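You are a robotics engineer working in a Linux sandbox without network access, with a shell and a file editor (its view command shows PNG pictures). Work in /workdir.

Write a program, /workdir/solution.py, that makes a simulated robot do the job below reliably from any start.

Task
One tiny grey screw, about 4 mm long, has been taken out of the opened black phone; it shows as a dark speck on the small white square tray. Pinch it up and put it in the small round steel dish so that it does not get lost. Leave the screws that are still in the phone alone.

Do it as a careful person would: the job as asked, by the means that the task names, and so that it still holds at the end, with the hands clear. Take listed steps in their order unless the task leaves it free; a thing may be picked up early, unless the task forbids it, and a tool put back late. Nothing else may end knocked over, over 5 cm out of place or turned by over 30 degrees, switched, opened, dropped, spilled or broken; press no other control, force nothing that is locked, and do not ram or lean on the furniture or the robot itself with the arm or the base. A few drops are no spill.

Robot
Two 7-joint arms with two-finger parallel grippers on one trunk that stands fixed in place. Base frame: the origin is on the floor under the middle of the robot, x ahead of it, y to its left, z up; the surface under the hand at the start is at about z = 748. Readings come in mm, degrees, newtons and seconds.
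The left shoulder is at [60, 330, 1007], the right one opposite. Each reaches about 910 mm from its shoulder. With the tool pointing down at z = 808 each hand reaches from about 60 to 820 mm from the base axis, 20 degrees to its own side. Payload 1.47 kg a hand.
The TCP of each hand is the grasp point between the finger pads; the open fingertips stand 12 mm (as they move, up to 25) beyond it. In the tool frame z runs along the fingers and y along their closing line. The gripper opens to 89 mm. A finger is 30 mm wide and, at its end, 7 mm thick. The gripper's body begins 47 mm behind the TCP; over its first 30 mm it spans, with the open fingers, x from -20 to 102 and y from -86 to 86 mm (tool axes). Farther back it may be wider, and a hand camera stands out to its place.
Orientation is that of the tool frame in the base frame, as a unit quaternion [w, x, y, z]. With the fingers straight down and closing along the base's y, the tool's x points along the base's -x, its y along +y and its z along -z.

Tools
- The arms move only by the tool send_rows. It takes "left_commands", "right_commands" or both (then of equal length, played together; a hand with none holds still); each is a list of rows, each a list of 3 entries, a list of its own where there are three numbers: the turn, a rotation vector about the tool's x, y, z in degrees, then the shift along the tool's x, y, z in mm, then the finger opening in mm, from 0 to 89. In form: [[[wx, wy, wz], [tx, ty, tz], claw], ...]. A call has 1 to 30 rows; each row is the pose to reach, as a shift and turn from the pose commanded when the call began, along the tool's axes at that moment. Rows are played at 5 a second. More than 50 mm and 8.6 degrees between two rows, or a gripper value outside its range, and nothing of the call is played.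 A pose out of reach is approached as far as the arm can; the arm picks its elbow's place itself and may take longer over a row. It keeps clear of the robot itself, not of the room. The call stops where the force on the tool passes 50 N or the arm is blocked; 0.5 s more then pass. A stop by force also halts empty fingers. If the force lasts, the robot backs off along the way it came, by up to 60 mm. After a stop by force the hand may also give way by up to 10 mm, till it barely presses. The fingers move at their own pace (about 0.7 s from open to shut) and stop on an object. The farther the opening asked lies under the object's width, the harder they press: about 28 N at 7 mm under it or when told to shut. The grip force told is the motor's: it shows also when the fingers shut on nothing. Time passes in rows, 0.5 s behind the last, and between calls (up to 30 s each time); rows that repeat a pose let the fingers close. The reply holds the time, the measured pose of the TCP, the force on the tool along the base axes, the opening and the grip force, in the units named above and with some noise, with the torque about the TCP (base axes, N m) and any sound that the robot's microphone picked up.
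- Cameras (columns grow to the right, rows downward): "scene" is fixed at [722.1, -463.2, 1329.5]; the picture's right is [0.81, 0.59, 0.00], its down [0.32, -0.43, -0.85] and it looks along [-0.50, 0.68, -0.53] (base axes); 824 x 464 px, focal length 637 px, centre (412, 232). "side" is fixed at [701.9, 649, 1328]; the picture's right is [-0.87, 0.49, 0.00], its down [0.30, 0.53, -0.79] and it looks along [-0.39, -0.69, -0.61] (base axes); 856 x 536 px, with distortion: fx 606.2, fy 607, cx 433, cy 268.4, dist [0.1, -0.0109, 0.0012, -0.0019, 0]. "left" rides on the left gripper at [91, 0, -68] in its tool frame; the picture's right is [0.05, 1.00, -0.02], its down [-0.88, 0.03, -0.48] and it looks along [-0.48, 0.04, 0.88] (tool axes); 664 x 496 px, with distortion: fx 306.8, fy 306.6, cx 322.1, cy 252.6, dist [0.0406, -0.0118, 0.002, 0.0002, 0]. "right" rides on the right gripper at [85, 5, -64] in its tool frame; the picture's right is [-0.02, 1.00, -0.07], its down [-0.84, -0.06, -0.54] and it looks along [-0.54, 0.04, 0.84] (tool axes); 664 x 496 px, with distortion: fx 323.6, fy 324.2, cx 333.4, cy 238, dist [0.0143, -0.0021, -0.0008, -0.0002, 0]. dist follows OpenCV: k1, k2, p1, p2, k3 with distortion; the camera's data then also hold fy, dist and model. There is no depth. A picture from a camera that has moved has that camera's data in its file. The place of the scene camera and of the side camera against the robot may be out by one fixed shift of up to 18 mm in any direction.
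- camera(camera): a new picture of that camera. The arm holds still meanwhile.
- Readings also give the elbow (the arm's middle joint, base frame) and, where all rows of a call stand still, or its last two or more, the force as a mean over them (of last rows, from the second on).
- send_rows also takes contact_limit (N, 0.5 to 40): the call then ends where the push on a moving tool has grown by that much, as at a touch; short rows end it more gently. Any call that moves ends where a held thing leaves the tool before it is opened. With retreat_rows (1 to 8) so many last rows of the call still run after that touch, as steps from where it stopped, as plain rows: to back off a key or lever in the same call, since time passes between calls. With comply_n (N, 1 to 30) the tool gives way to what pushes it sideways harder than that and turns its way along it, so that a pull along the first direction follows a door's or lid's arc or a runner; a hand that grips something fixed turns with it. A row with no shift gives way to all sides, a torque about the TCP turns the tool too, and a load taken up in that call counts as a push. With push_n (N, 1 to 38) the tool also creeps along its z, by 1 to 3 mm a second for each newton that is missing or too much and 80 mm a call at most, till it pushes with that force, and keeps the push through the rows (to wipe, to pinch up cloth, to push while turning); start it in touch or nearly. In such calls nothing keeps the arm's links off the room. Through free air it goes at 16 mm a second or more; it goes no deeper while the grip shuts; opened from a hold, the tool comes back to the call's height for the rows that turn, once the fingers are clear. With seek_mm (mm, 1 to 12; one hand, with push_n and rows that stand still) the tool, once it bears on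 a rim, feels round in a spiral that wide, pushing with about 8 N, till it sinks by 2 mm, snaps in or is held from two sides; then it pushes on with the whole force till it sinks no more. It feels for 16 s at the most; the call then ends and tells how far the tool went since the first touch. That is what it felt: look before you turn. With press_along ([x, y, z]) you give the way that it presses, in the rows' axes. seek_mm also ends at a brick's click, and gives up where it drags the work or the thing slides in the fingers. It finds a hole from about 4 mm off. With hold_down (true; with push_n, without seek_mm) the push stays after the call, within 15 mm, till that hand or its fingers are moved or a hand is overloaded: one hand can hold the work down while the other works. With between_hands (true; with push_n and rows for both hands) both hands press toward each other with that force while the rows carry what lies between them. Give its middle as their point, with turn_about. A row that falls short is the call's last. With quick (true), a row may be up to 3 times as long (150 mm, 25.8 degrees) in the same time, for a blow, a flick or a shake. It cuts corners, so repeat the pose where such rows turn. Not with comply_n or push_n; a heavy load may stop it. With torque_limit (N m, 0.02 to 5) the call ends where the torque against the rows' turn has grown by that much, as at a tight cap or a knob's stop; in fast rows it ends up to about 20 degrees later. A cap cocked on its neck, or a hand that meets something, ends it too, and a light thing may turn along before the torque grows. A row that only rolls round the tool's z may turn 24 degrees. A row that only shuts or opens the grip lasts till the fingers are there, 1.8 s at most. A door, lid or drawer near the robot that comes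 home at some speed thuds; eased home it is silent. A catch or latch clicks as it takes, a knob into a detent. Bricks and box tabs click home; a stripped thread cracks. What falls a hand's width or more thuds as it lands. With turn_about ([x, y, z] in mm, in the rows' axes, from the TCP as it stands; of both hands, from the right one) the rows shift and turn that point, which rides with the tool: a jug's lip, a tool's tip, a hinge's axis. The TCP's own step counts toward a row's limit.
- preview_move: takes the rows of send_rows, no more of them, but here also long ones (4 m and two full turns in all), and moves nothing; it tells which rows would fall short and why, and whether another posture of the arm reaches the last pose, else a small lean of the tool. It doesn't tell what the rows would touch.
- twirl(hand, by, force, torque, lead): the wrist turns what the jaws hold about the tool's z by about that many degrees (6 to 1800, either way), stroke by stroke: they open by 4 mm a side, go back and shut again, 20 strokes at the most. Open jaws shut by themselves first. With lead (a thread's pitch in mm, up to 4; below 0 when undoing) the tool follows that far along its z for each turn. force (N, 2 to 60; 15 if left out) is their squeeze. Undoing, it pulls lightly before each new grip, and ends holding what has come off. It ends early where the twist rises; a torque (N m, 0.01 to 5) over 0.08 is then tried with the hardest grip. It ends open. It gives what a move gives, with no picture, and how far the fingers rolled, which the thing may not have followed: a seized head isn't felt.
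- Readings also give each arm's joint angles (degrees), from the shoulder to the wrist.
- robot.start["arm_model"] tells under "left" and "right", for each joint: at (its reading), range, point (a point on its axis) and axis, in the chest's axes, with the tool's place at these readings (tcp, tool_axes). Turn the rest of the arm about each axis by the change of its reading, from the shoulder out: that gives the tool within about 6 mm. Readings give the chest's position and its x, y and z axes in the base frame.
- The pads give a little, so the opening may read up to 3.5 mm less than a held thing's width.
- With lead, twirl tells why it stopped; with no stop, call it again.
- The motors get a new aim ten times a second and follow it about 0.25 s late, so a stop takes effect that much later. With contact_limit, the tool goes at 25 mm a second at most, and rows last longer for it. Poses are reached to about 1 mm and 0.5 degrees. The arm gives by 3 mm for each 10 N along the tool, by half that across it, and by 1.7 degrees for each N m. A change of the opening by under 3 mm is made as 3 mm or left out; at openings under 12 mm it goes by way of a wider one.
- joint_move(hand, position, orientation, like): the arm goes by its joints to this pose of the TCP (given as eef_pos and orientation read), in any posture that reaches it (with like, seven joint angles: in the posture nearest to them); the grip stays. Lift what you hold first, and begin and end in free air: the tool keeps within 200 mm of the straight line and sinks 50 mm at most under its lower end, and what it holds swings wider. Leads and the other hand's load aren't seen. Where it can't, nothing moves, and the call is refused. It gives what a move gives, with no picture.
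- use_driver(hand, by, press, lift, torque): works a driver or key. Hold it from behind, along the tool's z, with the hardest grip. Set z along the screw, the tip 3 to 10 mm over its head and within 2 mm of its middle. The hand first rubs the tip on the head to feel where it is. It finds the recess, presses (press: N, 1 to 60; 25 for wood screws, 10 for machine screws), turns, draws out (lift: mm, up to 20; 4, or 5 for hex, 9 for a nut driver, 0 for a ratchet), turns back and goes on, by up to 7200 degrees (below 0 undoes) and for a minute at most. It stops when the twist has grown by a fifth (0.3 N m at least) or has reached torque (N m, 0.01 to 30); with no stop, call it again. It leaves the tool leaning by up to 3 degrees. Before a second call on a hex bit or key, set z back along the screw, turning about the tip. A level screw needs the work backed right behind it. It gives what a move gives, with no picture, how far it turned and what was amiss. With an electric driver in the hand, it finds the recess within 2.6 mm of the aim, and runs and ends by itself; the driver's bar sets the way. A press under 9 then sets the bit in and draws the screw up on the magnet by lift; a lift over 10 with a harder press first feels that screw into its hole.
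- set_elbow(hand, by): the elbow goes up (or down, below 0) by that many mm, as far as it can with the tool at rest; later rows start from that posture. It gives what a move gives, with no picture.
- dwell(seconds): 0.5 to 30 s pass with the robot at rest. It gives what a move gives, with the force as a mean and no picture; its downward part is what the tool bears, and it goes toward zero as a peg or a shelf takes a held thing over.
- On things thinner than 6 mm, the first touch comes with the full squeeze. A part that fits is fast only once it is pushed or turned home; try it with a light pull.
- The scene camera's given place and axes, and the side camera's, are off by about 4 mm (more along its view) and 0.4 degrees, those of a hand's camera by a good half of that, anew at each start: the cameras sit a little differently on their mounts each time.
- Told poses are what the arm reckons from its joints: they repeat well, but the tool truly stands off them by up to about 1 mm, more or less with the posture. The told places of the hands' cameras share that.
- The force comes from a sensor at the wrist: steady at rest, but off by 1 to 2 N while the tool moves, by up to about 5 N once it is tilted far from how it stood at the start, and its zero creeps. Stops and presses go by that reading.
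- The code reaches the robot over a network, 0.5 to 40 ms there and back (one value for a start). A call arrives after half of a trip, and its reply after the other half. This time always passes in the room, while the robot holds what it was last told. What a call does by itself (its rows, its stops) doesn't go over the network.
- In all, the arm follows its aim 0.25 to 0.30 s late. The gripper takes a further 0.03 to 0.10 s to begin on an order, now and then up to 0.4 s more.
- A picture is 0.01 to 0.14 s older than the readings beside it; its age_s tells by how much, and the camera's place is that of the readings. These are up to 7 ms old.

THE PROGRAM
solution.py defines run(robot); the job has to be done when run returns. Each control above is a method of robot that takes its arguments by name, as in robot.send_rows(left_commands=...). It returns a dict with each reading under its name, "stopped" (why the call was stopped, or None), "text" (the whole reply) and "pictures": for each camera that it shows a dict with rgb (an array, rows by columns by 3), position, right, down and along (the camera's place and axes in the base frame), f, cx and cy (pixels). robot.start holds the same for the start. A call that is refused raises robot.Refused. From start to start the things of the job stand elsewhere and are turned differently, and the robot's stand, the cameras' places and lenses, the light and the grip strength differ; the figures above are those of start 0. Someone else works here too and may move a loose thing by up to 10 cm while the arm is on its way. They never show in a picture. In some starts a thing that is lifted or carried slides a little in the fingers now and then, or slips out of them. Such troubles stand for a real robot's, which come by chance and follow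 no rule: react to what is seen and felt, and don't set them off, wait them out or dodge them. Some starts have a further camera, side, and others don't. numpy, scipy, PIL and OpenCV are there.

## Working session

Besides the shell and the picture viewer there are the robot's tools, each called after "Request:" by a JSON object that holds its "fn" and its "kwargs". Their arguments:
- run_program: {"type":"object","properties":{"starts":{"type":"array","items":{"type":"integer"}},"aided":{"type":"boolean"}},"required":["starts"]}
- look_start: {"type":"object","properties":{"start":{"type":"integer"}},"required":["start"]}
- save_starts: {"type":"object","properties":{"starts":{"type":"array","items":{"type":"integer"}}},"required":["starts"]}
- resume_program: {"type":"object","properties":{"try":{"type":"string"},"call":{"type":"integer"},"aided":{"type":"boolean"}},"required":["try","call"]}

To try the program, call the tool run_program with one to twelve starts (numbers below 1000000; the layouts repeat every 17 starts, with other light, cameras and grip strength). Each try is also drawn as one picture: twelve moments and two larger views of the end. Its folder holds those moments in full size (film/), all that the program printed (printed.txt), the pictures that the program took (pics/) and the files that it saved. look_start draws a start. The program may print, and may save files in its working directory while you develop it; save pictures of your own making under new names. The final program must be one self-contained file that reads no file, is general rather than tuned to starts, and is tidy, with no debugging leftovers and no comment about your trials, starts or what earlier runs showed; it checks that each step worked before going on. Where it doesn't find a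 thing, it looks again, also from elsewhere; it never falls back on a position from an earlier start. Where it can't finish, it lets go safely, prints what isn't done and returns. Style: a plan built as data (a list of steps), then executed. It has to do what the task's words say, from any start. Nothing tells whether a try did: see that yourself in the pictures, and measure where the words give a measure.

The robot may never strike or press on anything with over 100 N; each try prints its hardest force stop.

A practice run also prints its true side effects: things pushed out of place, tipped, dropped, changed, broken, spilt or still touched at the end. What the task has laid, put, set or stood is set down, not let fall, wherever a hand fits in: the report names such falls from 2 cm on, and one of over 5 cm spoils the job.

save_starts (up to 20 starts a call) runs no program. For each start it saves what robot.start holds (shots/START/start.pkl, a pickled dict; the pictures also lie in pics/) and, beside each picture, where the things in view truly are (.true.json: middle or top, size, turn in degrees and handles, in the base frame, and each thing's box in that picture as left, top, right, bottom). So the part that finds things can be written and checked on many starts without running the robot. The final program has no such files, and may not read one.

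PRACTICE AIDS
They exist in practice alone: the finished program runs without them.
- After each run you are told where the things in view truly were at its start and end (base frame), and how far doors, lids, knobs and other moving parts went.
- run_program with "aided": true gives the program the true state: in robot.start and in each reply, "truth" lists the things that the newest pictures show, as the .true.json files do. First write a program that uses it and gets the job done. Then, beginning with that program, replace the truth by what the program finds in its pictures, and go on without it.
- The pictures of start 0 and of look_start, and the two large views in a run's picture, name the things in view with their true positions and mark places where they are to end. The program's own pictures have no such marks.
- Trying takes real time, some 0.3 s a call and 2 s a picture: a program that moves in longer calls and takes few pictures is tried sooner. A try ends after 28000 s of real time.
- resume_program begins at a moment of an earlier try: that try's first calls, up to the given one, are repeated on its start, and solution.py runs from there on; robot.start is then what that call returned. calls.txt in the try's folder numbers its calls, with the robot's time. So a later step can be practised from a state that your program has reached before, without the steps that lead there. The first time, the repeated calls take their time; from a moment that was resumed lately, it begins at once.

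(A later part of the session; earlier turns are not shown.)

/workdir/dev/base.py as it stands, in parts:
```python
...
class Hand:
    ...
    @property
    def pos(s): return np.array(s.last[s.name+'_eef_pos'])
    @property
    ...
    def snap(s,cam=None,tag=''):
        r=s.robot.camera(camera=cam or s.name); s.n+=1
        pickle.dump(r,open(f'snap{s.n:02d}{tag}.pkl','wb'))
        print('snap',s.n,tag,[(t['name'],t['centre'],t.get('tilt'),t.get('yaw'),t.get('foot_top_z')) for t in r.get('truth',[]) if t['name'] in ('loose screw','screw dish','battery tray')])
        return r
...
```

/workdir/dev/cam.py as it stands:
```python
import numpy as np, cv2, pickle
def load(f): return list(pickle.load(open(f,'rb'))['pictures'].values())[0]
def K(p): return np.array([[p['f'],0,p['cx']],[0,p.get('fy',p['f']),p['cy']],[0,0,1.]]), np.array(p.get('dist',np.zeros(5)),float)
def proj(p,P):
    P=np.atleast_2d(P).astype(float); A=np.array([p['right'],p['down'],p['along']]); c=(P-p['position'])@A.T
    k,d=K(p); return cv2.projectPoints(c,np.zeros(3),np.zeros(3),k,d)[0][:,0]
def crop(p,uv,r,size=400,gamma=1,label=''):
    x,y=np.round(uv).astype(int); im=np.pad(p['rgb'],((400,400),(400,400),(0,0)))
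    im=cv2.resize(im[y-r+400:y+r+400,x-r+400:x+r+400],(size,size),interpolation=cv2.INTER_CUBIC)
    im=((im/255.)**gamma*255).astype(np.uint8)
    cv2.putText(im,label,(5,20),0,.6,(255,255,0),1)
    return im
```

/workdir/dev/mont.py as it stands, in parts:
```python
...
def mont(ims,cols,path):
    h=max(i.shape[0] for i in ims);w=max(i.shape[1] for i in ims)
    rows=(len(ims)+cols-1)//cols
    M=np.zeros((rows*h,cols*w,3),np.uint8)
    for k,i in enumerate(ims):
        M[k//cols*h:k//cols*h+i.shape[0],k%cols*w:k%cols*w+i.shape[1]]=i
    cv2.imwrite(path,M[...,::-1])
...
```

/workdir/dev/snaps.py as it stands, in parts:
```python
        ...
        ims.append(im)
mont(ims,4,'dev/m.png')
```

Request:
{"fn": "run_program", "kwargs": {"starts": [2,4,19,21,1,8], "aided": true}}

```text
start 2: the program ran to its end; ended at 45 s after 25 calls; force stops 0; side effects: none; picture: runs/005_start2/film.png
truly, at the start (base frame, mm): screw dish middle [534.0, 31.0, 763.0], turned 71.0 degrees; battery tray middle [417.0, 117.0, 756.0], turned 88.0 degrees; bottle cap middle [574.0, 472.0, 891.0], turned 83.0 degrees; wrist strap middle [622.0, -185.0, 764.0], its own corners [[694.0, -200.0, 763.0], [695.0, -180.0, 763.0], [695.0, -180.0, 762.0], [694.0, -200.0, 762.0]], 54% lying open; wrist strap middle [634.0, -164.0, 763.0], its own corners [[696.0, -193.0, 759.0], [702.0, -173.0, 759.0], [702.0, -173.0, 757.0], [696.0, -193.0, 757.0]], 61% lying open; key tag middle [642.0, -193.0, 758.0], turned to -0.3 degrees (shut -85.0, open 85.0); back cover middle [659.0, -67.0, 760.0], turned -143.0 degrees; phone middle [545.0, -373.0, 795.0], turned 152.0 degrees; distilled water bottle middle [574.0, 472.0, 825.0], turned 83.0 degrees; phone middle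 [555.0, -378.0, 796.0], turned 152.0 degrees; phone middle [565.0, -377.0, 796.0], turned 152.0 degrees; phone middle [574.0, -381.0, 796.0], turned 152.0 degrees; phone frame middle [584.0, -381.0, 796.0], turned 152.0 degrees; key ring middle [706.0, -190.0, 758.0], turned 84.0 degrees; phone middle [596.0, -380.0, 792.0], turned 152.0 degrees; phone middle [606.0, -375.0, 791.0], turned 152.0 degrees
truly, at the end (base frame, mm): loose screw middle [419.0, 112.0, 757.0], turned 53.0 degrees; screw dish middle [534.0, 31.0, 763.0], turned 71.0 degrees; phone middle [545.0, -373.0, 795.0], turned 152.0 degrees; phone middle [555.0, -378.0, 796.0], turned 152.0 degrees; phone middle [565.0, -377.0, 796.0], turned 152.0 degrees; phone middle [574.0, -381.0, 796.0], turned 152.0 degrees; phone frame middle [584.0, -381.0, 796.0], turned 152.0 degrees; phone middle [596.0, -380.0, 792.0], turned 152.0 degrees; phone middle [613.0, -382.0, 797.0], turned 152.0 degrees; phone middle [606.0, -375.0, 791.0], turned 152.0 degrees; phone screen middle [618.0, -382.0, 795.0], turned 151.0 degrees; phone middle [624.0, -386.0, 795.0], turned 152.0 degrees; phone middle [638.0, -373.0, 796.0], turned 152.0 degrees; glitter phone middle [681.0, -398.0, 839.0], turned 169.0 degrees; phone middle [645.0, -388.0, 796.0], turned 152.0 degrees; phone middle [662.0, -377.0, 797.0], turned 169.0 degrees
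truly, parts that move: key tag turns from -85 (shut) to 85 (open) degrees: -0.3 at the start, -0.3 to -0.3 on the way, -0.3 at the end; swivel cap turns from 0 (shut) to 360 (open) degrees: 0 at the start, 0 to 0 on the way, 0 at the end; tweezer leg turns from 0 (shut) to 4 (open) degrees: -0 at the start, -0 to -0 on the way, -0 at the end; swivel cap turns from 0 (shut) to 360 (open) degrees: 0 at the start, 0 to 0 on the way, 0 at the end; swivel cap turns from 0 (shut) to 360 (open) degrees: -0 at the start, -0 to -0 on the way, -0 at the end; swivel cap turns from 0 (shut) to 360 (open) degrees: 0 at the start, 0 to 0 on the way, 0 at the end

start 4: the program ran to its end; ended at 48 s after 25 calls; force stops 0; side effects: none; picture: runs/005_start4/film.png
truly, at the start (base frame, mm): screw dish middle [637.0, 114.0, 750.0], turned -35.0 degrees; battery tray middle [467.0, -37.0, 744.0], turned 96.0 degrees; wrist strap middle [697.0, -149.0, 752.0], its own corners [[771.0, -153.0, 751.0], [769.0, -134.0, 751.0], [769.0, -134.0, 749.0], [771.0, -153.0, 749.0]], 54% lying open; bottle cap middle [577.0, 533.0, 879.0], turned 75.0 degrees; orange screwdriver middle [692.0, 268.0, 750.0], turned -165.0 degrees; long brush middle [718.0, 219.0, 749.0], turned 15.0 degrees; wrist strap middle [706.0, -126.0, 750.0], its own corners [[771.0, -146.0, 746.0], [774.0, -125.0, 746.0], [774.0, -125.0, 745.0], [771.0, -147.0, 745.0]], 61% lying open; blue star screwdriver middle [705.0, 299.0, 750.0], turned -174.0 degrees; swivel cap middle [747.0, 159.0, 751.0], turned to 0.0 degrees (shut 0.0, open 360.0); key tag middle [718.0, -154.0, 745.0], turned to -0.3 degrees (shut -85.0, open 85.0); blue cross screwdriver middle [698.0, 351.0, 750.0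], turned -180.0 degrees; back cover middle [716.0, -27.0, 748.0], turned -135.0 degrees; black screwdriver middle [774.0, 92.0, 751.0], turned -68.0 degrees; distilled water bottle middle [577.0, 533.0, 813.0], turned 75.0 degrees; swivel cap middle [765.0, 306.0, 750.0], turned to 0.0 degrees (shut 0.0, open 360.0)
truly, at the end (base frame, mm): screw dish middle [637.0, 114.0, 750.0], turned -35.0 degrees; bottle cap middle [577.0, 533.0, 879.0], turned 75.0 degrees; distilled water bottle middle [577.0, 533.0, 813.0], turned 75.0 degrees; batteries drawer middle [375.0, 727.0, 865.0], slid to 0.0 (shut 0.0, open 90.0); new battery middle [370.0, 737.0, 861.0], turned 96.0 degrees; swabs drawer middle [260.0, 714.0, 865.0], slid to -0.0 (shut 0.0, open 90.0); phone middle [699.0, -466.0, 783.0], turned -138.0 degrees; phone middle [707.0, -459.0, 784.0], turned -138.0 degrees; phone middle [711.0, -450.0, 784.0], turned -138.0 degrees; start key middle [613.0, 620.0, 782.0], slid to -0.0 (shut 0.0, open 2.0); phone middle [719.0, -443.0, 784.0], turned -138.0 degrees; boards drawer middle [375.0, 727.0, 813.0], slid to 0.0 (shut 0.0, open 90.0); phone frame middle [724.0, -434.0, 784.0], turned -138.0 degrees; bath lid middle [575.0, 712.0, 847.0], turned to -0.0 degrees (shut 0.0, open 100.0); phone middle [728.0, -422.0, 780.0], turned -138.0 degrees; phone middle [729.0, -410.0, 779.0], turned -138.0 degrees
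truly, parts that move: swivel cap turns from 0 (shut) to 360 (open) degrees: 0 at the start, 0 to 0 on the way, 0 at the end; key tag turns from -85 (shut) to 85 (open) degrees: -0.3 at the start, -0.3 to -0.3 on the way, -0.3 at the end; swivel cap turns from 0 (shut) to 360 (open) degrees: 0 at the start, 0 to 0 on the way, 0 at the end; batteries drawer slides from 0 (shut) to 90 (open) mm: 0 at the start, 0 to 0 on the way, 0 at the end; swabs drawer slides from 0 (shut) to 90 (open) mm: -0 at the start, -0 to -0 on the way, -0 at the end; start key slides from 0 (shut) to 2 (open) mm: -0 at the start, -0 to -0 on the way, -0 at the end; boards drawer slides from 0 (shut) to 90 (open) mm: 0 at the start, 0 to 0 on the way, 0 at the end; bath lid turns from 0 (shut) to 100 (open) degrees: -0 at the start, -0 to -0 on the way, -0 at the end

start 19: the program ran to its end; ended at 45 s after 25 calls; force stops 0; side effects: none; picture: runs/005_start19/film.png
truly, at the start (base frame, mm): screw dish middle [534.0, 31.0, 763.0], turned 71.0 degrees; bottle cap middle [574.0, 472.0, 891.0], turned 84.0 degrees; distilled water bottle middle [574.0, 472.0, 825.0], turned 84.0 degrees; blue cross screwdriver middle [672.0, 309.0, 762.0], turned 180.0 degrees; orange screwdriver middle [662.0, 243.0, 762.0], turned 157.0 degrees; blue star screwdriver middle [696.0, 258.0, 762.0], turned 178.0 degrees; swivel cap middle [733.0, 309.0, 762.0], turned to -0.0 degrees (shut 0.0, open 360.0); wrist strap middle [623.0, -185.0, 764.0], its own corners [[694.0, -200.0, 763.0], [695.0, -180.0, 763.0], [695.0, -180.0, 762.0], [694.0, -200.0, 762.0]], 54% lying open; wrist strap middle [634.0, -163.0, 763.0], its own corners [[696.0, -193.0, 759.0], [702.0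, -173.0, 759.0], [702.0, -173.0, 757.0], [696.0, -193.0, 757.0]], 61% lying open; swivel cap middle [757.0, 256.0, 762.0], turned to 0.0 degrees (shut 0.0, open 360.0); long brush middle [697.0, 176.0, 762.0], turned 7.0 degrees; back cover middle [659.0, -67.0, 760.0], turned -143.0 degrees; start key middle [652.0, 588.0, 795.0], slid to -0.0 (shut 0.0, open 2.0); battery tray middle [417.0, 117.0, 756.0], turned 88.0 degrees; key tag middle [642.0, -192.0, 758.0], turned to -0.3 degrees (shut -85.0, open 85.0); swivel cap middle [678.0, 129.0, 763.0], turned to 0.0 degrees (shut 0.0, open 360.0)
truly, at the end (base frame, mm): loose screw middle [418.0, 120.0, 758.0], turned 87.0 degrees; screw dish middle [534.0, 31.0, 763.0], turned 71.0 degrees; bottle cap middle [574.0, 472.0, 891.0], turned 84.0 degrees; phone middle [545.0, -373.0, 795.0], turned 152.0 degrees; phone middle [555.0, -377.0, 796.0], turned 152.0 degrees; phone middle [565.0, -377.0, 796.0], turned 152.0 degrees; phone middle [574.0, -381.0, 796.0], turned 152.0 degrees; distilled water bottle middle [574.0, 472.0, 825.0], turned 84.0 degrees; phone frame middle [584.0, -381.0, 796.0], turned 152.0 degrees; phone middle [596.0, -379.0, 792.0], turned 152.0 degrees; phone middle [613.0, -382.0, 797.0], turned 152.0 degrees; phone middle [606.0, -375.0, 791.0], turned 152.0 degrees; phone middle [624.0, -386.0, 795.0], turned 152.0 degrees; phone middle [638.0, -373.0, 796.0], turned 152.0 degrees; glitter phone middle [681.0, -398.0, 839.0], turned 169.0 degrees; phone middle [645.0, -388.0, 796.0], turned 152.0 degrees
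truly, parts that move: swivel cap turns from 0 (shut) to 360 (open) degrees: -0 at the start, -0 to -0 on the way, -0 at the end; swivel cap turns from 0 (shut) to 360 (open) degrees: 0 at the start, 0 to 0 on the way, 0 at the end; start key slides from 0 (shut) to 2 (open) mm: -0 at the start, -0 to -0 on the way, -0 at the end; key tag turns from -85 (shut) to 85 (open) degrees: -0.3 at the start, -0.3 to -0.3 on the way, -0.3 at the end; swivel cap turns from 0 (shut) to 360 (open) degrees: 0 at the start, 0 to 0 on the way, 0 at the end; batteries drawer slides from 0 (shut) to 90 (open) mm: 0 at the start, 0 to 0 on the way, 0 at the end; tweezer leg turns from 0 (shut) to 4 (open) degrees: -0 at the start, -0 to -0 on the way, -0 at the end; swivel cap turns from 0 (shut) to 360 (open) degrees: 0 at the start, 0 to 0 on the way, 0 at the end

start 21: the program ran to its end; ended at 47 s after 25 calls; force stops 0; side effects: none; picture: runs/005_start21/film.png
truly, at the start (base frame, mm): screw dish middle [637.0, 114.0, 750.0], turned -35.0 degrees; battery tray middle [467.0, -37.0, 744.0], turned 96.0 degrees; orange screwdriver middle [692.0, 268.0, 750.0], turned -165.0 degrees; long brush middle [718.0, 219.0, 749.0], turned 15.0 degrees; blue star screwdriver middle [705.0, 299.0, 750.0], turned -174.0 degrees; bottle cap middle [577.0, 533.0, 879.0], turned 75.0 degrees; blue cross screwdriver middle [698.0, 351.0, 750.0], turned -180.0 degrees; swivel cap middle [747.0, 159.0, 751.0], turned to 0.0 degrees (shut 0.0, open 360.0); swivel cap middle [765.0, 306.0, 750.0], turned to 0.0 degrees (shut 0.0, open 360.0); distilled water bottle middle [577.0, 533.0, 813.0], turned 75.0 degrees; wrist strap middle [697.0, -149.0, 752.0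], its own corners [[771.0, -153.0, 751.0], [769.0, -134.0, 751.0], [769.0, -134.0, 749.0], [771.0, -153.0, 749.0]], 54% lying open; swivel cap middle [759.0, 351.0, 750.0], turned to -0.0 degrees (shut 0.0, open 360.0); black screwdriver middle [774.0, 92.0, 751.0], turned -68.0 degrees; wrist strap middle [706.0, -126.0, 750.0], its own corners [[771.0, -146.0, 746.0], [774.0, -125.0, 746.0], [774.0, -125.0, 745.0], [771.0, -147.0, 745.0]], 61% lying open; key tag middle [718.0, -154.0, 745.0], turned to -0.3 degrees (shut -85.0, open 85.0); back cover middle [716.0, -27.0, 748.0], turned -135.0 degrees
truly, at the end (base frame, mm): loose screw middle [467.0, -38.0, 745.0], turned 112.0 degrees; screw dish middle [637.0, 114.0, 750.0], turned -35.0 degrees; bottle cap middle [577.0, 533.0, 879.0], turned 75.0 degrees; distilled water bottle middle [577.0, 533.0, 813.0], turned 75.0 degrees; swabs drawer middle [260.0, 714.0, 865.0], slid to -0.0 (shut 0.0, open 90.0); phone middle [699.0, -466.0, 783.0], turned -138.0 degrees; phone middle [707.0, -459.0, 784.0], turned -138.0 degrees; phone middle [711.0, -450.0, 784.0], turned -138.0 degrees; boards drawer middle [375.0, 727.0, 813.0], slid to 0.0 (shut 0.0, open 90.0); phone middle [719.0, -443.0, 784.0], turned -138.0 degrees; phone frame middle [724.0, -434.0, 784.0], turned -138.0 degrees; bath lid middle [575.0, 712.0, 847.0], turned to -0.0 degrees (shut 0.0, open 100.0); phone middle [728.0, -422.0, 780.0], turned -138.0 degrees; phone middle [729.0, -410.0, 779.0], turned -138.0 degrees; phone middle [738.0, -407.0, 785.0], turned -138.0 degrees; cameras drawer middle [260.0, 714.0, 813.0], slid to 0.0 (shut 0.0, open 90.0)
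truly, parts that move: swivel cap turns from 0 (shut) to 360 (open) degrees: 0 at the start, 0 to 0 on the way, 0 at the end; swivel cap turns from 0 (shut) to 360 (open) degrees: 0 at the start, 0 to 0 on the way, 0 at the end; swivel cap turns from 0 (shut) to 360 (open) degrees: -0 at the start, -0 to -0 on the way, -0 at the end; key tag turns from -85 (shut) to 85 (open) degrees: -0.3 at the start, -0.3 to -0.3 on the way, -0.3 at the end; swabs drawer slides from 0 (shut) to 90 (open) mm: -0 at the start, -0 to -0 on the way, -0 at the end; boards drawer slides from 0 (shut) to 90 (open) mm: 0 at the start, 0 to 0 on the way, 0 at the end; bath lid turns from 0 (shut) to 100 (open) degrees: -0 at the start, -0 to -0 on the way, -0 at the end; cameras drawer slides from 0 (shut) to 90 (open) mm: 0 at the start, 0 to 0 on the way, 0 at the end

start 1: the program ran to its end; ended at 48 s after 25 calls; force stops 0; side effects: none; picture: runs/005_start1/film.png
truly, at the start (base frame, mm): screw dish middle [619.0, -47.0, 765.0], turned -149.0 degrees; battery tray middle [359.0, -59.0, 759.0], turned 96.0 degrees; phone middle [676.0, -287.0, 798.0], turned 141.0 degrees; phone middle [684.0, -293.0, 799.0], turned 141.0 degrees; phone middle [694.0, -295.0, 798.0], turned 139.0 degrees; phone middle [701.0, -302.0, 799.0], turned 135.0 degrees; phone frame middle [711.0, -304.0, 798.0], turned 139.0 degrees; wrist strap middle [706.0, -121.0, 767.0], its own corners [[779.0, -125.0, 766.0], [777.0, -106.0, 765.0], [777.0, -106.0, 764.0], [779.0, -125.0, 764.0]], 54% lying open; phone middle [723.0, -306.0, 795.0], turned 139.0 degrees; phone middle [734.0, -304.0, 793.0], turned 139.0 degrees; phone middle [738.0, -312.0, 799.0], turned 137.0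 degrees; wrist strap middle [714.0, -98.0, 765.0], its own corners [[780.0, -118.0, 761.0], [783.0, -97.0, 761.0], [783.0, -97.0, 760.0], [780.0, -118.0, 760.0]], 61% lying open; phone screen middle [743.0, -314.0, 799.0], turned 136.0 degrees; key tag middle [726.0, -125.0, 760.0], turned to -0.3 degrees (shut -85.0, open 85.0); phone middle [748.0, -320.0, 798.0], turned 139.0 degrees; long brush middle [728.0, 247.0, 764.0], turned 15.0 degrees
truly, at the end (base frame, mm): loose screw middle [359.0, -59.0, 760.0], turned 102.0 degrees; screw dish middle [619.0, -47.0, 765.0], turned -149.0 degrees; bottle cap middle [548.0, 559.0, 894.0], turned 96.0 degrees; distilled water bottle middle [548.0, 559.0, 827.0], turned 96.0 degrees; phone middle [676.0, -287.0, 798.0], turned 141.0 degrees; phone middle [684.0, -293.0, 799.0], turned 141.0 degrees; phone middle [694.0, -295.0, 798.0], turned 139.0 degrees; phone middle [701.0, -302.0, 799.0], turned 135.0 degrees; phone frame middle [711.0, -304.0, 798.0], turned 139.0 degrees; batteries drawer middle [389.0, 758.0, 880.0], slid to 0.0 (shut 0.0, open 90.0); phone middle [723.0, -306.0, 795.0], turned 139.0 degrees; swabs drawer middle [274.0, 746.0, 880.0], slid to -0.0 (shut 0.0, open 90.0); blue cross screwdriver middle [693.0, 339.0, 765.0], turned -176.0 degrees; new battery middle [383.0, 768.0, 876.0], turned 96.0 degrees; phone middle [738.0, -312.0, 799.0], turned 137.0 degrees; phone middle [734.0, -304.0, 793.0], turned 139.0 degrees
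truly, parts that move: key tag turns from -85 (shut) to 85 (open) degrees: -0.3 at the start, -0.3 to -0.3 on the way, -0.3 at the end; batteries drawer slides from 0 (shut) to 90 (open) mm: 0 at the start, 0 to 0 on the way, 0 at the end; swabs drawer slides from 0 (shut) to 90 (open) mm: -0 at the start, -0 to -0 on the way, -0 at the end

start 8: the program ran to its end; ended at 46 s after 25 calls; force stops 0; side effects: none; picture: runs/005_start8/film.png
truly, at the start (base frame, mm): screw dish middle [559.0, 94.0, 764.0], turned 112.0 degrees; bottle cap middle [494.0, 572.0, 892.0], turned 101.0 degrees; battery tray middle [422.0, 196.0, 757.0], turned 96.0 degrees; distilled water bottle middle [494.0, 572.0, 826.0], turned 101.0 degrees; blue cross screwdriver middle [631.0, 432.0, 763.0], turned 167.0 degrees; phone middle [614.0, -227.0, 796.0], turned 153.0 degrees; phone middle [623.0, -232.0, 797.0], turned 153.0 degrees; phone middle [634.0, -233.0, 797.0], turned 153.0 degrees; blue star screwdriver middle [675.0, 389.0, 763.0], turned -174.0 degrees; orange screwdriver middle [667.0, 375.0, 763.0], turned -179.0 degrees; swivel cap middle [690.0, 419.0, 763.0], turned to -0.0 degrees (shut 0.0, open 360.0); phone middle [643.0, -238.0, 797.0], turned 153.0 degrees; wrist strap middle [668.0, -60.0, 765.0], its own corners [[742.0, -64.0, 764.0], [740.0, -44.0, 764.0], [740.0, -44.0, 763.0], [742.0, -64.0, 763.0]], 54% lying open; long brush middle [688.0, 308.0, 763.0], turned 15.0 degrees; phone frame middle [653.0, -239.0, 797.0], turned 153.0 degrees; wrist strap middle [677.0, -37.0, 764.0], its own corners [[742.0, -57.0, 760.0], [745.0, -36.0, 760.0], [745.0, -36.0, 758.0], [742.0, -57.0, 758.0]], 61% lying open
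truly, at the end (base frame, mm): screw dish middle [559.0, 94.0, 764.0], turned 112.0 degrees; bottle cap middle [494.0, 572.0, 892.0], turned 101.0 degrees; distilled water bottle middle [494.0, 572.0, 826.0], turned 101.0 degrees; battery tray middle [422.0, 195.0, 757.0], turned 96.0 degrees; phone middle [614.0, -227.0, 796.0], turned 153.0 degrees; phone middle [623.0, -232.0, 797.0], turned 153.0 degrees; phone middle [634.0, -233.0, 797.0], turned 153.0 degrees; phone middle [643.0, -238.0, 797.0], turned 153.0 degrees; blue cross screwdriver middle [631.0, 432.0, 763.0], turned 167.0 degrees; phone frame middle [653.0, -239.0, 797.0], turned 153.0 degrees; phone middle [666.0, -239.0, 793.0], turned 153.0 degrees; phone middle [683.0, -243.0, 798.0], turned 153.0 degrees; phone middle [677.0, -235.0, 792.0], turned 153.0 degrees; blue star screwdriver middle [675.0, 389.0, 763.0], turned -174.0 degrees; phone screen middle [688.0, -243.0, 795.0], turned 152.0 degrees; tool pot middle [679.0, -534.0, 800.0], turned 96.0 degrees
truly, parts that move: swivel cap turns from 0 (shut) to 360 (open) degrees: -0 at the start, -0 to -0 on the way, -0 at the end; swivel cap turns from 0 (shut) to 360 (open) degrees: -0 at the start, -0 to -0 on the way, -0 at the end; swivel cap turns from 0 (shut) to 360 (open) degrees: 0 at the start, 0 to 0 on the way, 0 at the end; swivel cap turns from 0 (shut) to 360 (open) degrees: 0 at the start, 0 to 0 on the way, 0 at the end; key tag turns from -85 (shut) to 85 (open) degrees: -0.3 at the start, -0.3 to -0.3 on the way, -0.3 at the end
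```

```bash
cd /workdir; for d in runs/005*; do echo $d; grep -B1 -A1 -E '^rows.*, 0\] ->' $d/printed.txt | cut -c1-110; grep -E '^snap (1|3)' $d/printed.txt | cut -c1-80; done
```

```text
runs/005_start1
go [365. -59. 777.] -> t 10.3 [364.8, -58.6, 783.7] F [-0.1, 0.1, 0.1] w 13.6 0.1 stopped in row 15 (right han
rows [[0, 0, 0], [0, 0, 0], 0] -> t 12.1 [364.8, -58.6, 783.8] F [-0.2, -0.1, 0.0] w 2.4 24.3 
go [364.8 -58.6 791.8] -> t 13.5 [364.5, -59.0, 791.3] F [0.0, 0.0, -0.2] w 2.4 24.4 
--
go [365. -59. 777.] -> t 33.9 [364.9, -59.0, 784.2] F [0.3, 0.0, 0.3] w 13.6 0.0 stopped in row 15 (left hand)
rows [[0, 0, 0], [0, 0, 0], 0] -> t 35.5 [364.9, -59.1, 784.2] F [0.3, 0.0, 0.3] w 2.4 24.1 
go [364.9 -59.1 792.2] -> t 36.9 [364.7, -58.8, 792.0] F [0.4, 0.4, -0.1] w 2.4 23.5 
snap 1  [('loose screw', [359.0, -59.0, 760.0], 0, 96.0, [758.0, 762.0]), ('scre
snap 1  [('loose screw', [359.0, -59.0, 760.0], 0, 100.0, [758.0, 762.0]), ('scr
runs/005_start19
go [423. 117. 774.] -> t 10.1 [423.0, 117.1, 781.4] F [-0.1, -0.1, 0.7] w 13.7 0.0 stopped in row 15 (right ha
rows [[0, 0, 0], [0, 0, 0], 0] -> t 11.7 [423.0, 117.1, 781.4] F [-0.1, -0.2, 0.2] w 2.4 24.8 
go [423.  117.1 789.4] -> t 13.0 [422.8, 117.4, 789.2] F [0.1, 0.0, 0.0] w 2.4 24.4 
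--
go [423. 118. 774.] -> t 32.6 [422.9, 118.0, 781.1] F [-0.1, 0.2, 0.3] w 13.7 0.1 stopped in row 13 (left hand
rows [[0, 0, 0], [0, 0, 0], 0] -> t 34.1 [422.9, 118.1, 781.2] F [-0.2, 0.2, 0.0] w 2.4 24.3 
go [422.9 118.1 789.2] -> t 35.4 [423.0, 117.8, 789.5] F [-0.2, 0.3, -0.5] w 2.4 24.2 
snap 1  [('loose screw', [417.0, 117.0, 758.0], 0, 88.0, [756.0, 760.0]), ('scre
snap 1  [('loose screw', [417.0, 118.0, 758.0], 0, 88.0, [756.0, 760.0]), ('scre
runs/005_start2
go [423. 117. 774.] -> t 9.7 [423.1, 117.8, 781.9] F [-0.4, 0.2, 0.4] w 13.6 0.1 stopped in row 13 (right hand
rows [[0, 0, 0], [0, 0, 0], 0] -> t 11.2 [423.1, 117.7, 781.9] F [-0.3, 0.1, 0.3] w 2.4 24.3 
go [423.1 117.7 789.9] -> t 12.6 [423.2, 117.6, 790.1] F [-0.4, 0.3, 0.0] w 2.4 23.9 
--
go [424. 116. 774.] -> t 32.4 [424.2, 115.4, 781.3] F [0.0, 0.0, -0.1] w 13.6 0.0 stopped in row 13 (left hand
rows [[0, 0, 0], [0, 0, 0], 0] -> t 33.9 [424.2, 115.3, 781.3] F [0.0, -0.1, -0.1] w 2.4 24.0 
go [424.2 115.3 789.3] -> t 35.2 [424.3, 115.5, 789.1] F [0.1, -0.3, -0.1] w 2.4 24.0 
snap 1  [('loose screw', [417.0, 117.0, 758.0], 0, 88.0, [756.0, 760.0]), ('scre
snap 1  [('loose screw', [418.0, 116.0, 758.0], 0, 87.0, [756.0, 760.0]), ('scre
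runs/005_start21
go [473. -37. 762.] -> t 10.1 [473.2, -36.9, 768.9] F [0.2, 0.1, 0.0] w 13.7 0.0 stopped in row 15 (right hand
rows [[0, 0, 0], [0, 0, 0], 0] -> t 11.7 [473.3, -36.8, 769.0] F [0.1, 0.0, 0.0] w 2.4 23.9 
go [473.3 -36.8 777. ] -> t 13.1 [473.2, -37.0, 777.4] F [0.0, 0.0, -0.4] w 2.4 23.9 
--
go [473. -38. 762.] -> t 33.0 [473.5, -38.1, 768.8] F [0.1, 0.0, 0.2] w 13.9 0.0 stopped in row 15 (left hand)
rows [[0, 0, 0], [0, 0, 0], 0] -> t 34.6 [473.5, -38.1, 768.8] F [0.2, -0.2, 0.2] w 2.4 24.6 
go [473.5 -38.1 776.8] -> t 36.0 [473.1, -37.7, 776.3] F [0.0, -0.2, 0.3] w 2.4 24.3 
snap 1  [('loose screw', [467.0, -37.0, 745.0], 0, 96.0, [744.0, 747.0]), ('scre
snap 1  [('loose screw', [467.0, -38.0, 745.0], 0, 112.0, [744.0, 747.0]), ('scr
runs/005_start4
go [473. -37. 762.] -> t 10.7 [472.5, -37.5, 769.0] F [0.1, 0.0, 0.1] w 13.7 0.0 stopped in row 16 (right hand
rows [[0, 0, 0], [0, 0, 0], 0] -> t 12.5 [472.5, -37.4, 769.1] F [0.0, 0.2, -0.1] w 2.5 23.3 
go [472.5 -37.4 777.1] -> t 13.8 [473.2, -37.1, 776.7] F [0.0, 0.0, -0.1] w 2.5 23.4 
--
go [473. -36. 762.] -> t 34.2 [473.1, -35.8, 769.4] F [-0.1, 0.0, 1.1] w 13.7 0.1 stopped in row 13 (left hand
rows [[0, 0, 0], [0, 0, 0], 0] -> t 35.7 [473.0, -35.8, 769.4] F [-0.2, 0.2, 0.8] w 2.5 22.9 
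go [473.  -35.8 777.4] -> t 37.1 [473.1, -35.4, 776.9] F [0.0, 0.1, 0.4] w 2.5 22.9 
snap 1  [('loose screw', [467.0, -37.0, 745.0], 0, 96.0, [744.0, 747.0]), ('scre
snap 1  [('loose screw', [467.0, -36.0, 745.0], 0, 97.0, [744.0, 747.0]), ('scre
runs/005_start8
go [428. 196. 775.] -> t 9.8 [427.8, 196.0, 782.4] F [-0.4, 0.0, 0.6] w 13.9 0.2 stopped in row 14 (right hand
rows [[0, 0, 0], [0, 0, 0], 0] -> t 11.3 [427.5, 196.2, 782.6] F [0.0, -0.1, 0.2] w 2.5 24.6 
go [427.5 196.2 790.6] -> t 12.7 [427.5, 196.2, 790.8] F [-0.2, 0.0, -0.1] w 2.5 24.4 
--
go [427. 195. 775.] -> t 32.4 [427.7, 194.6, 782.0] F [0.3, -0.1, 1.3] w 13.6 0.0 stopped in row 14 (left hand
rows [[0, 0, 0], [0, 0, 0], 0] -> t 34.0 [427.6, 194.6, 782.1] F [-0.1, 0.0, 0.3] w 2.5 24.4 
go [427.6 194.6 790.1] -> t 35.3 [427.6, 194.9, 789.6] F [0.0, -0.1, 0.2] w 2.5 23.9 
snap 1  [('loose screw', [422.0, 196.0, 759.0], 0, 96.0, [757.0, 761.0]), ('scre
snap 1  [('loose screw', [421.0, 195.0, 759.0], 0, 98.0, [757.0, 761.0]), ('scre
```

```bash
cd /workdir; cat >> dev/cam.py <<'E'
import json,glob
def start(i): return pickle.load(open(f'shots/{i}/start.pkl','rb'))
def true(i,name):
    for f in glob.glob(f'shots/{i}/pics/*.true.json'):
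        for o in json.load(open(f))['things']:
            if o['name']==name: return o
def top(p,c,half,res):
    a=np.arange(-half,half,res); X,Y=np.meshgrid(c[0]+a,c[1]+a,indexing='ij')
    uv=proj(p,np.c_[X.ravel(),Y.ravel(),np.full(X.size,c[2])]).reshape(*X.shape,2).astype(np.float32)
    return cv2.remap(p['rgb'],uv,None,cv2.INTER_CUBIC)
def pic(f):
    p=json.load(open(f[:-4]+'.json')); p={k:(np.array(v) if isinstance(v,list) else v) for k,v in p.items()}
    p['rgb']=cv2.imread(f)[...,::-1].copy(); return p
E
python - <<'E'
import sys;sys.path.insert(0,'dev')
from cam import *;from mont import mont
ims=[]
for i in range(20):
    s=start(i);d=true(i,'screw dish');c=d['centre'][:2]+[d['foot_top_z'][1]]
    for n,p in s['pictures'].items():
        im=top(p,c,55,.8);cv2.putText(im,f'{i}{n}',(2,12),0,.45,(0,0,255),1);ims.append(im)
    print(i,[(n,s['pictures'][n]['f'],np.round(s['pictures'][n]['position']-s[n+'_eef_pos']).tolist(),np.round(s['pictures'][n]['along'],2).tolist()) for n in('left','right')])
mont(ims,12,'dev/m.png')
E
```

```text
0 [('left', 306.8, [-91.0, -0.0, 70.0], [0.48, 0.04, -0.88]), ('right', 323.6, [-85.0, 5.0, 64.0], [0.54, 0.04, -0.84])]
1 [('left', 344.7, [-86.0, 0.0, 69.0], [0.46, -0.05, -0.89]), ('right', 271.3, [-89.0, 0.0, 69.0], [0.52, -0.01, -0.86])]
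2 [('left', 261.2, [-92.0, 3.0, 68.0], [0.48, 0.02, -0.88]), ('right', 297.2, [-86.0, 2.0, 68.0], [0.45, 0.02, -0.89])]
3 [('left', 287.6, [-88.0, 1.0, 69.0], [0.47, 0.01, -0.88]), ('right', 311.9, [-91.0, 1.0, 64.0], [0.57, -0.02, -0.82])]
4 [('left', 309.6, [-88.0, -0.0, 68.0], [0.47, 0.01, -0.88]), ('right', 287.4, [-87.0, -4.0, 63.0], [0.52, -0.03, -0.85])]
5 [('left', 283.4, [-93.0, -1.0, 71.0], [0.57, -0.06, -0.82]), ('right', 337.4, [-92.0, -4.0, 67.0], [0.47, -0.06, -0.88])]
6 [('left', 341.3, [-86.0, -6.0, 70.0], [0.53, -0.04, -0.85]), ('right', 282.7, [-92.0, -4.0, 64.0], [0.53, -0.03, -0.85])]
7 [('left', 272.1, [-86.0, -3.0, 68.0], [0.56, -0.02, -0.83]), ('right', 271.3, [-88.0, -0.0, 67.0], [0.45, -0.02, -0.89])]
8 [('left', 295.5, [-90.0, 6.0, 67.0], [0.54, -0.03, -0.84]), ('right', 314.6, [-84.0, 3.0, 67.0], [0.45, 0.01, -0.89])]
9 [('left', 317.0, [-89.0, 4.0, 65.0], [0.46, -0.07, -0.88]), ('right', 300.5, [-91.0, -1.0, 64.0], [0.46, 0.03, -0.89])]
10 [('left', 300.8, [-94.0, 5.0, 69.0], [0.58, -0.0, -0.81]), ('right', 299.4, [-89.0, -4.0, 68.0], [0.51, -0.05, -0.86])]
11 [('left', 275.1, [-88.0, -6.0, 67.0], [0.56, 0.02, -0.83]), ('right', 353.6, [-84.0, -3.0, 66.0], [0.53, 0.07, -0.84])]
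12 [('left', 345.7, [-87.0, -5.0, 66.0], [0.46, 0.02, -0.89]), ('right', 330.7, [-93.0, 1.0, 68.0], [0.53, 0.05, -0.84])]
13 [('left', 309.0, [-87.0, 2.0, 70.0], [0.56, 0.0, -0.83]), ('right', 277.0, [-83.0, -4.0, 63.0], [0.46, 0.05, -0.88])]
14 [('left', 305.9, [-91.0, -0.0, 65.0], [0.57, -0.04, -0.82]), ('right', 282.8, [-85.0, 2.0, 64.0], [0.55, -0.04, -0.83])]
15 [('left', 292.9, [-88.0, -4.0, 71.0], [0.45, -0.06, -0.89]), ('right', 285.5, [-85.0, -5.0, 65.0], [0.53, -0.06, -0.85])]
16 [('left', 334.8, [-90.0, 1.0, 66.0], [0.46, -0.05, -0.88]), ('right', 312.5, [-87.0, 0.0, 65.0], [0.56, 0.01, -0.83])]
17 [('left', 292.5, [-94.0, -5.0, 71.0], [0.56, 0.06, -0.82]), ('right', 334.1, [-92.0, -5.0, 63.0], [0.52, 0.04, -0.86])]
18 [('left', 305.3, [-91.0, 2.0, 66.0], [0.56, 0.06, -0.82]), ('right', 313.7, [-87.0, 2.0, 68.0], [0.58, 0.0, -0.81])]
19 [('left', 318.0, [-84.0, -1.0, 67.0], [0.46, 0.06, -0.89]), ('right', 280.7, [-90.0, 0.0, 69.0], [0.52, 0.05, -0.85])]
```

View /workdir/dev/m.png

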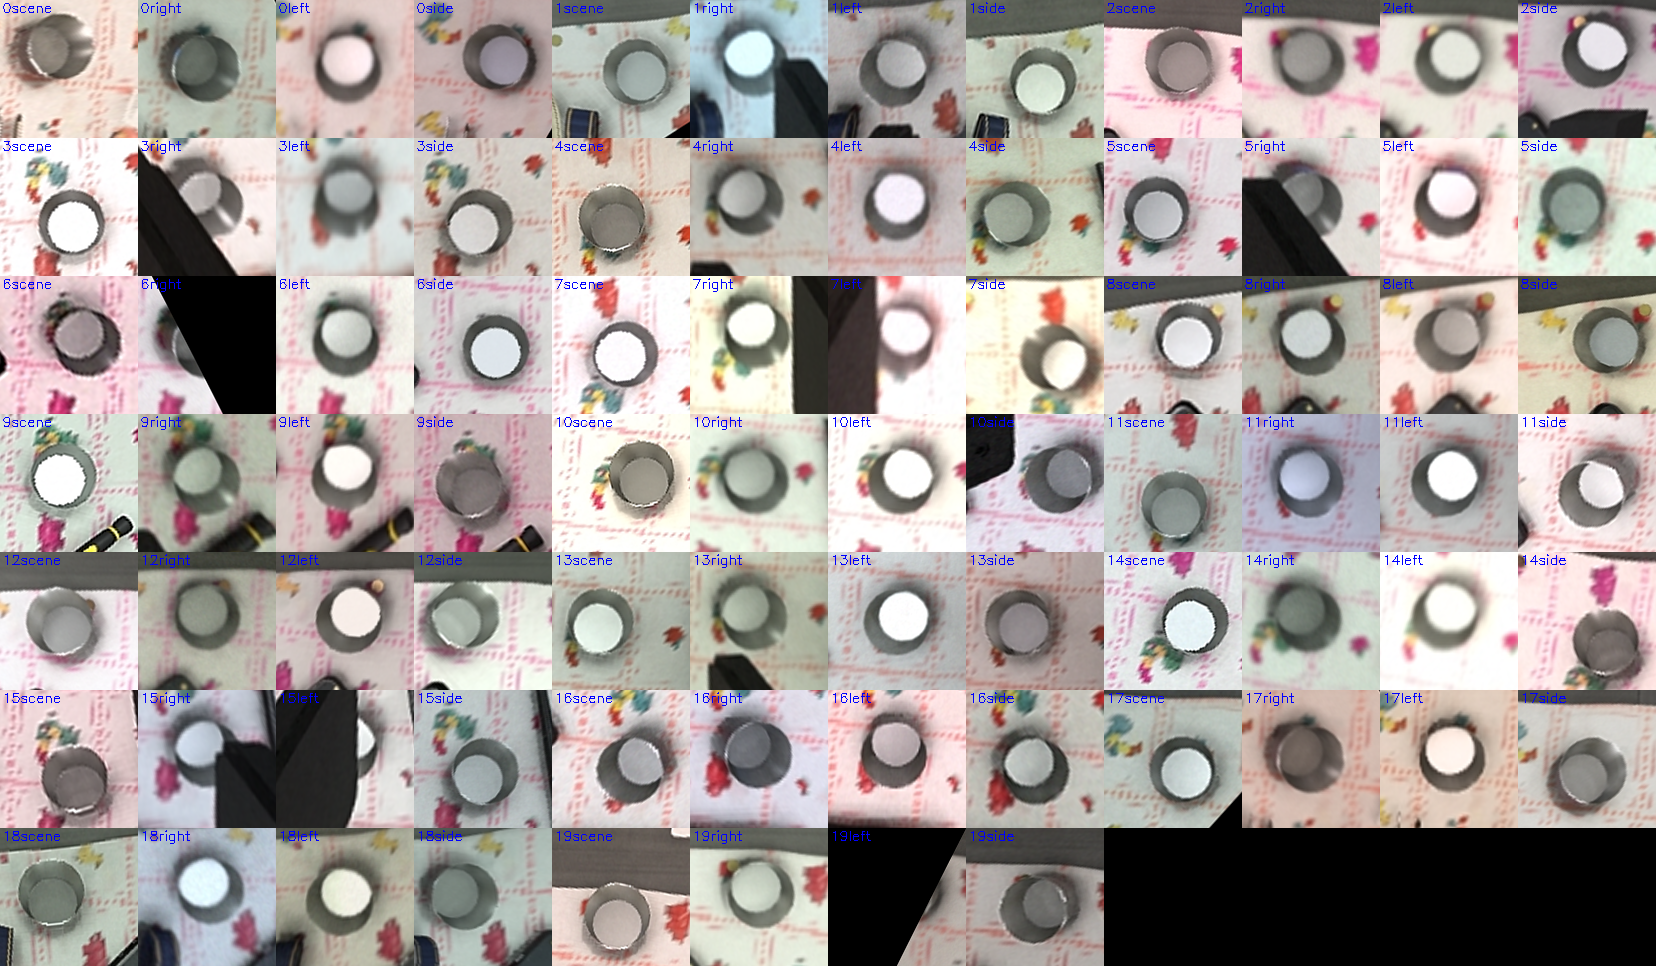

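Request:
{"fn": "save_starts", "kwargs": {"starts": [20,21,22,23,24,25,26,27,28,29,30,31,32,33,34,35,36,37,38,39]}}

```text
shots/20: start.pkl, pics/000_scene.true.json, pics/000_right.true.json, pics/000_left.true.json, pics/000_side.true.json
shots/21: start.pkl, pics/000_scene.true.json, pics/000_right.true.json, pics/000_left.true.json, pics/000_side.true.json
shots/22: start.pkl, pics/000_scene.true.json, pics/000_right.true.json, pics/000_left.true.json, pics/000_side.true.json
shots/23: start.pkl, pics/000_scene.true.json, pics/000_right.true.json, pics/000_left.true.json, pics/000_side.true.json
shots/24: start.pkl, pics/000_scene.true.json, pics/000_right.true.json, pics/000_left.true.json, pics/000_side.true.json
shots/25: start.pkl, pics/000_scene.true.json, pics/000_right.true.json, pics/000_left.true.json, pics/000_side.true.json
shots/26: start.pkl, pics/000_scene.true.json, pics/000_right.true.json, pics/000_left.true.json, pics/000_side.true.json
shots/27: start.pkl, pics/000_scene.true.json, pics/000_right.true.json, pics/000_left.true.json, pics/000_side.true.json
shots/28: start.pkl, pics/000_scene.true.json, pics/000_right.true.json, pics/000_left.true.json, pics/000_side.true.json
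shots/29: start.pkl, pics/000_scene.true.json, pics/000_right.true.json, pics/000_left.true.json, pics/000_side.true.json
shots/30: start.pkl, pics/000_scene.true.json, pics/000_right.true.json, pics/000_left.true.json, pics/000_side.true.json
shots/31: start.pkl, pics/000_scene.true.json, pics/000_right.true.json, pics/000_left.true.json, pics/000_side.true.json
shots/32: start.pkl, pics/000_scene.true.json, pics/000_right.true.json, pics/000_left.true.json, pics/000_side.true.json
shots/33: start.pkl, pics/000_scene.true.json, pics/000_right.true.json, pics/000_left.true.json, pics/000_side.true.json
shots/34: start.pkl, pics/000_scene.true.json, pics/000_right.true.json, pics/000_left.true.json, pics/000_side.true.json
shots/35: start.pkl, pics/000_scene.true.json, pics/000_right.true.json, pics/000_left.true.json, pics/000_side.true.json
shots/36: start.pkl, pics/000_scene.true.json, pics/000_right.true.json, pics/000_left.true.json, pics/000_side.true.json
shots/37: start.pkl, pics/000_scene.true.json, pics/000_right.true.json, pics/000_left.true.json, pics/000_side.true.json
shots/38: start.pkl, pics/000_scene.true.json, pics/000_right.true.json, pics/000_left.true.json, pics/000_side.true.json
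shots/39: start.pkl, pics/000_scene.true.json, pics/000_right.true.json, pics/000_left.true.json, pics/000_side.true.json
```

Request:
{"fn": "save_starts", "kwargs": {"starts": [40,41,42,43,44,45,46,47,48,49,50,51,52,53,54,55,56,57,58,59]}}

```text
shots/40: start.pkl, pics/000_scene.true.json, pics/000_right.true.json, pics/000_left.true.json, pics/000_side.true.json
shots/41: start.pkl, pics/000_scene.true.json, pics/000_right.true.json, pics/000_left.true.json, pics/000_side.true.json
shots/42: start.pkl, pics/000_scene.true.json, pics/000_right.true.json, pics/000_left.true.json, pics/000_side.true.json
shots/43: start.pkl, pics/000_scene.true.json, pics/000_right.true.json, pics/000_left.true.json, pics/000_side.true.json
shots/44: start.pkl, pics/000_scene.true.json, pics/000_right.true.json, pics/000_left.true.json, pics/000_side.true.json
shots/45: start.pkl, pics/000_scene.true.json, pics/000_right.true.json, pics/000_left.true.json, pics/000_side.true.json
shots/46: start.pkl, pics/000_scene.true.json, pics/000_right.true.json, pics/000_left.true.json, pics/000_side.true.json
shots/47: start.pkl, pics/000_scene.true.json, pics/000_right.true.json, pics/000_left.true.json, pics/000_side.true.json
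shots/48: start.pkl, pics/000_scene.true.json, pics/000_right.true.json, pics/000_left.true.json, pics/000_side.true.json
shots/49: start.pkl, pics/000_scene.true.json, pics/000_right.true.json, pics/000_left.true.json, pics/000_side.true.json
shots/50: start.pkl, pics/000_scene.true.json, pics/000_right.true.json, pics/000_left.true.json, pics/000_side.true.json
shots/51: start.pkl, pics/000_scene.true.json, pics/000_right.true.json, pics/000_left.true.json, pics/000_side.true.json
shots/52: start.pkl, pics/000_scene.true.json, pics/000_right.true.json, pics/000_left.true.json, pics/000_side.true.json
shots/53: start.pkl, pics/000_scene.true.json, pics/000_right.true.json, pics/000_left.true.json, pics/000_side.true.json
shots/54: start.pkl, pics/000_scene.true.json, pics/000_right.true.json, pics/000_left.true.json, pics/000_side.true.json
shots/55: start.pkl, pics/000_scene.true.json, pics/000_right.true.json, pics/000_left.true.json, pics/000_side.true.json
shots/56: start.pkl, pics/000_scene.true.json, pics/000_right.true.json, pics/000_left.true.json, pics/000_side.true.json
shots/57: start.pkl, pics/000_scene.true.json, pics/000_right.true.json, pics/000_left.true.json, pics/000_side.true.json
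shots/58: start.pkl, pics/000_scene.true.json, pics/000_right.true.json, pics/000_left.true.json, pics/000_side.true.json
shots/59: start.pkl, pics/000_scene.true.json, pics/000_right.true.json, pics/000_left.true.json, pics/000_side.true.json
```

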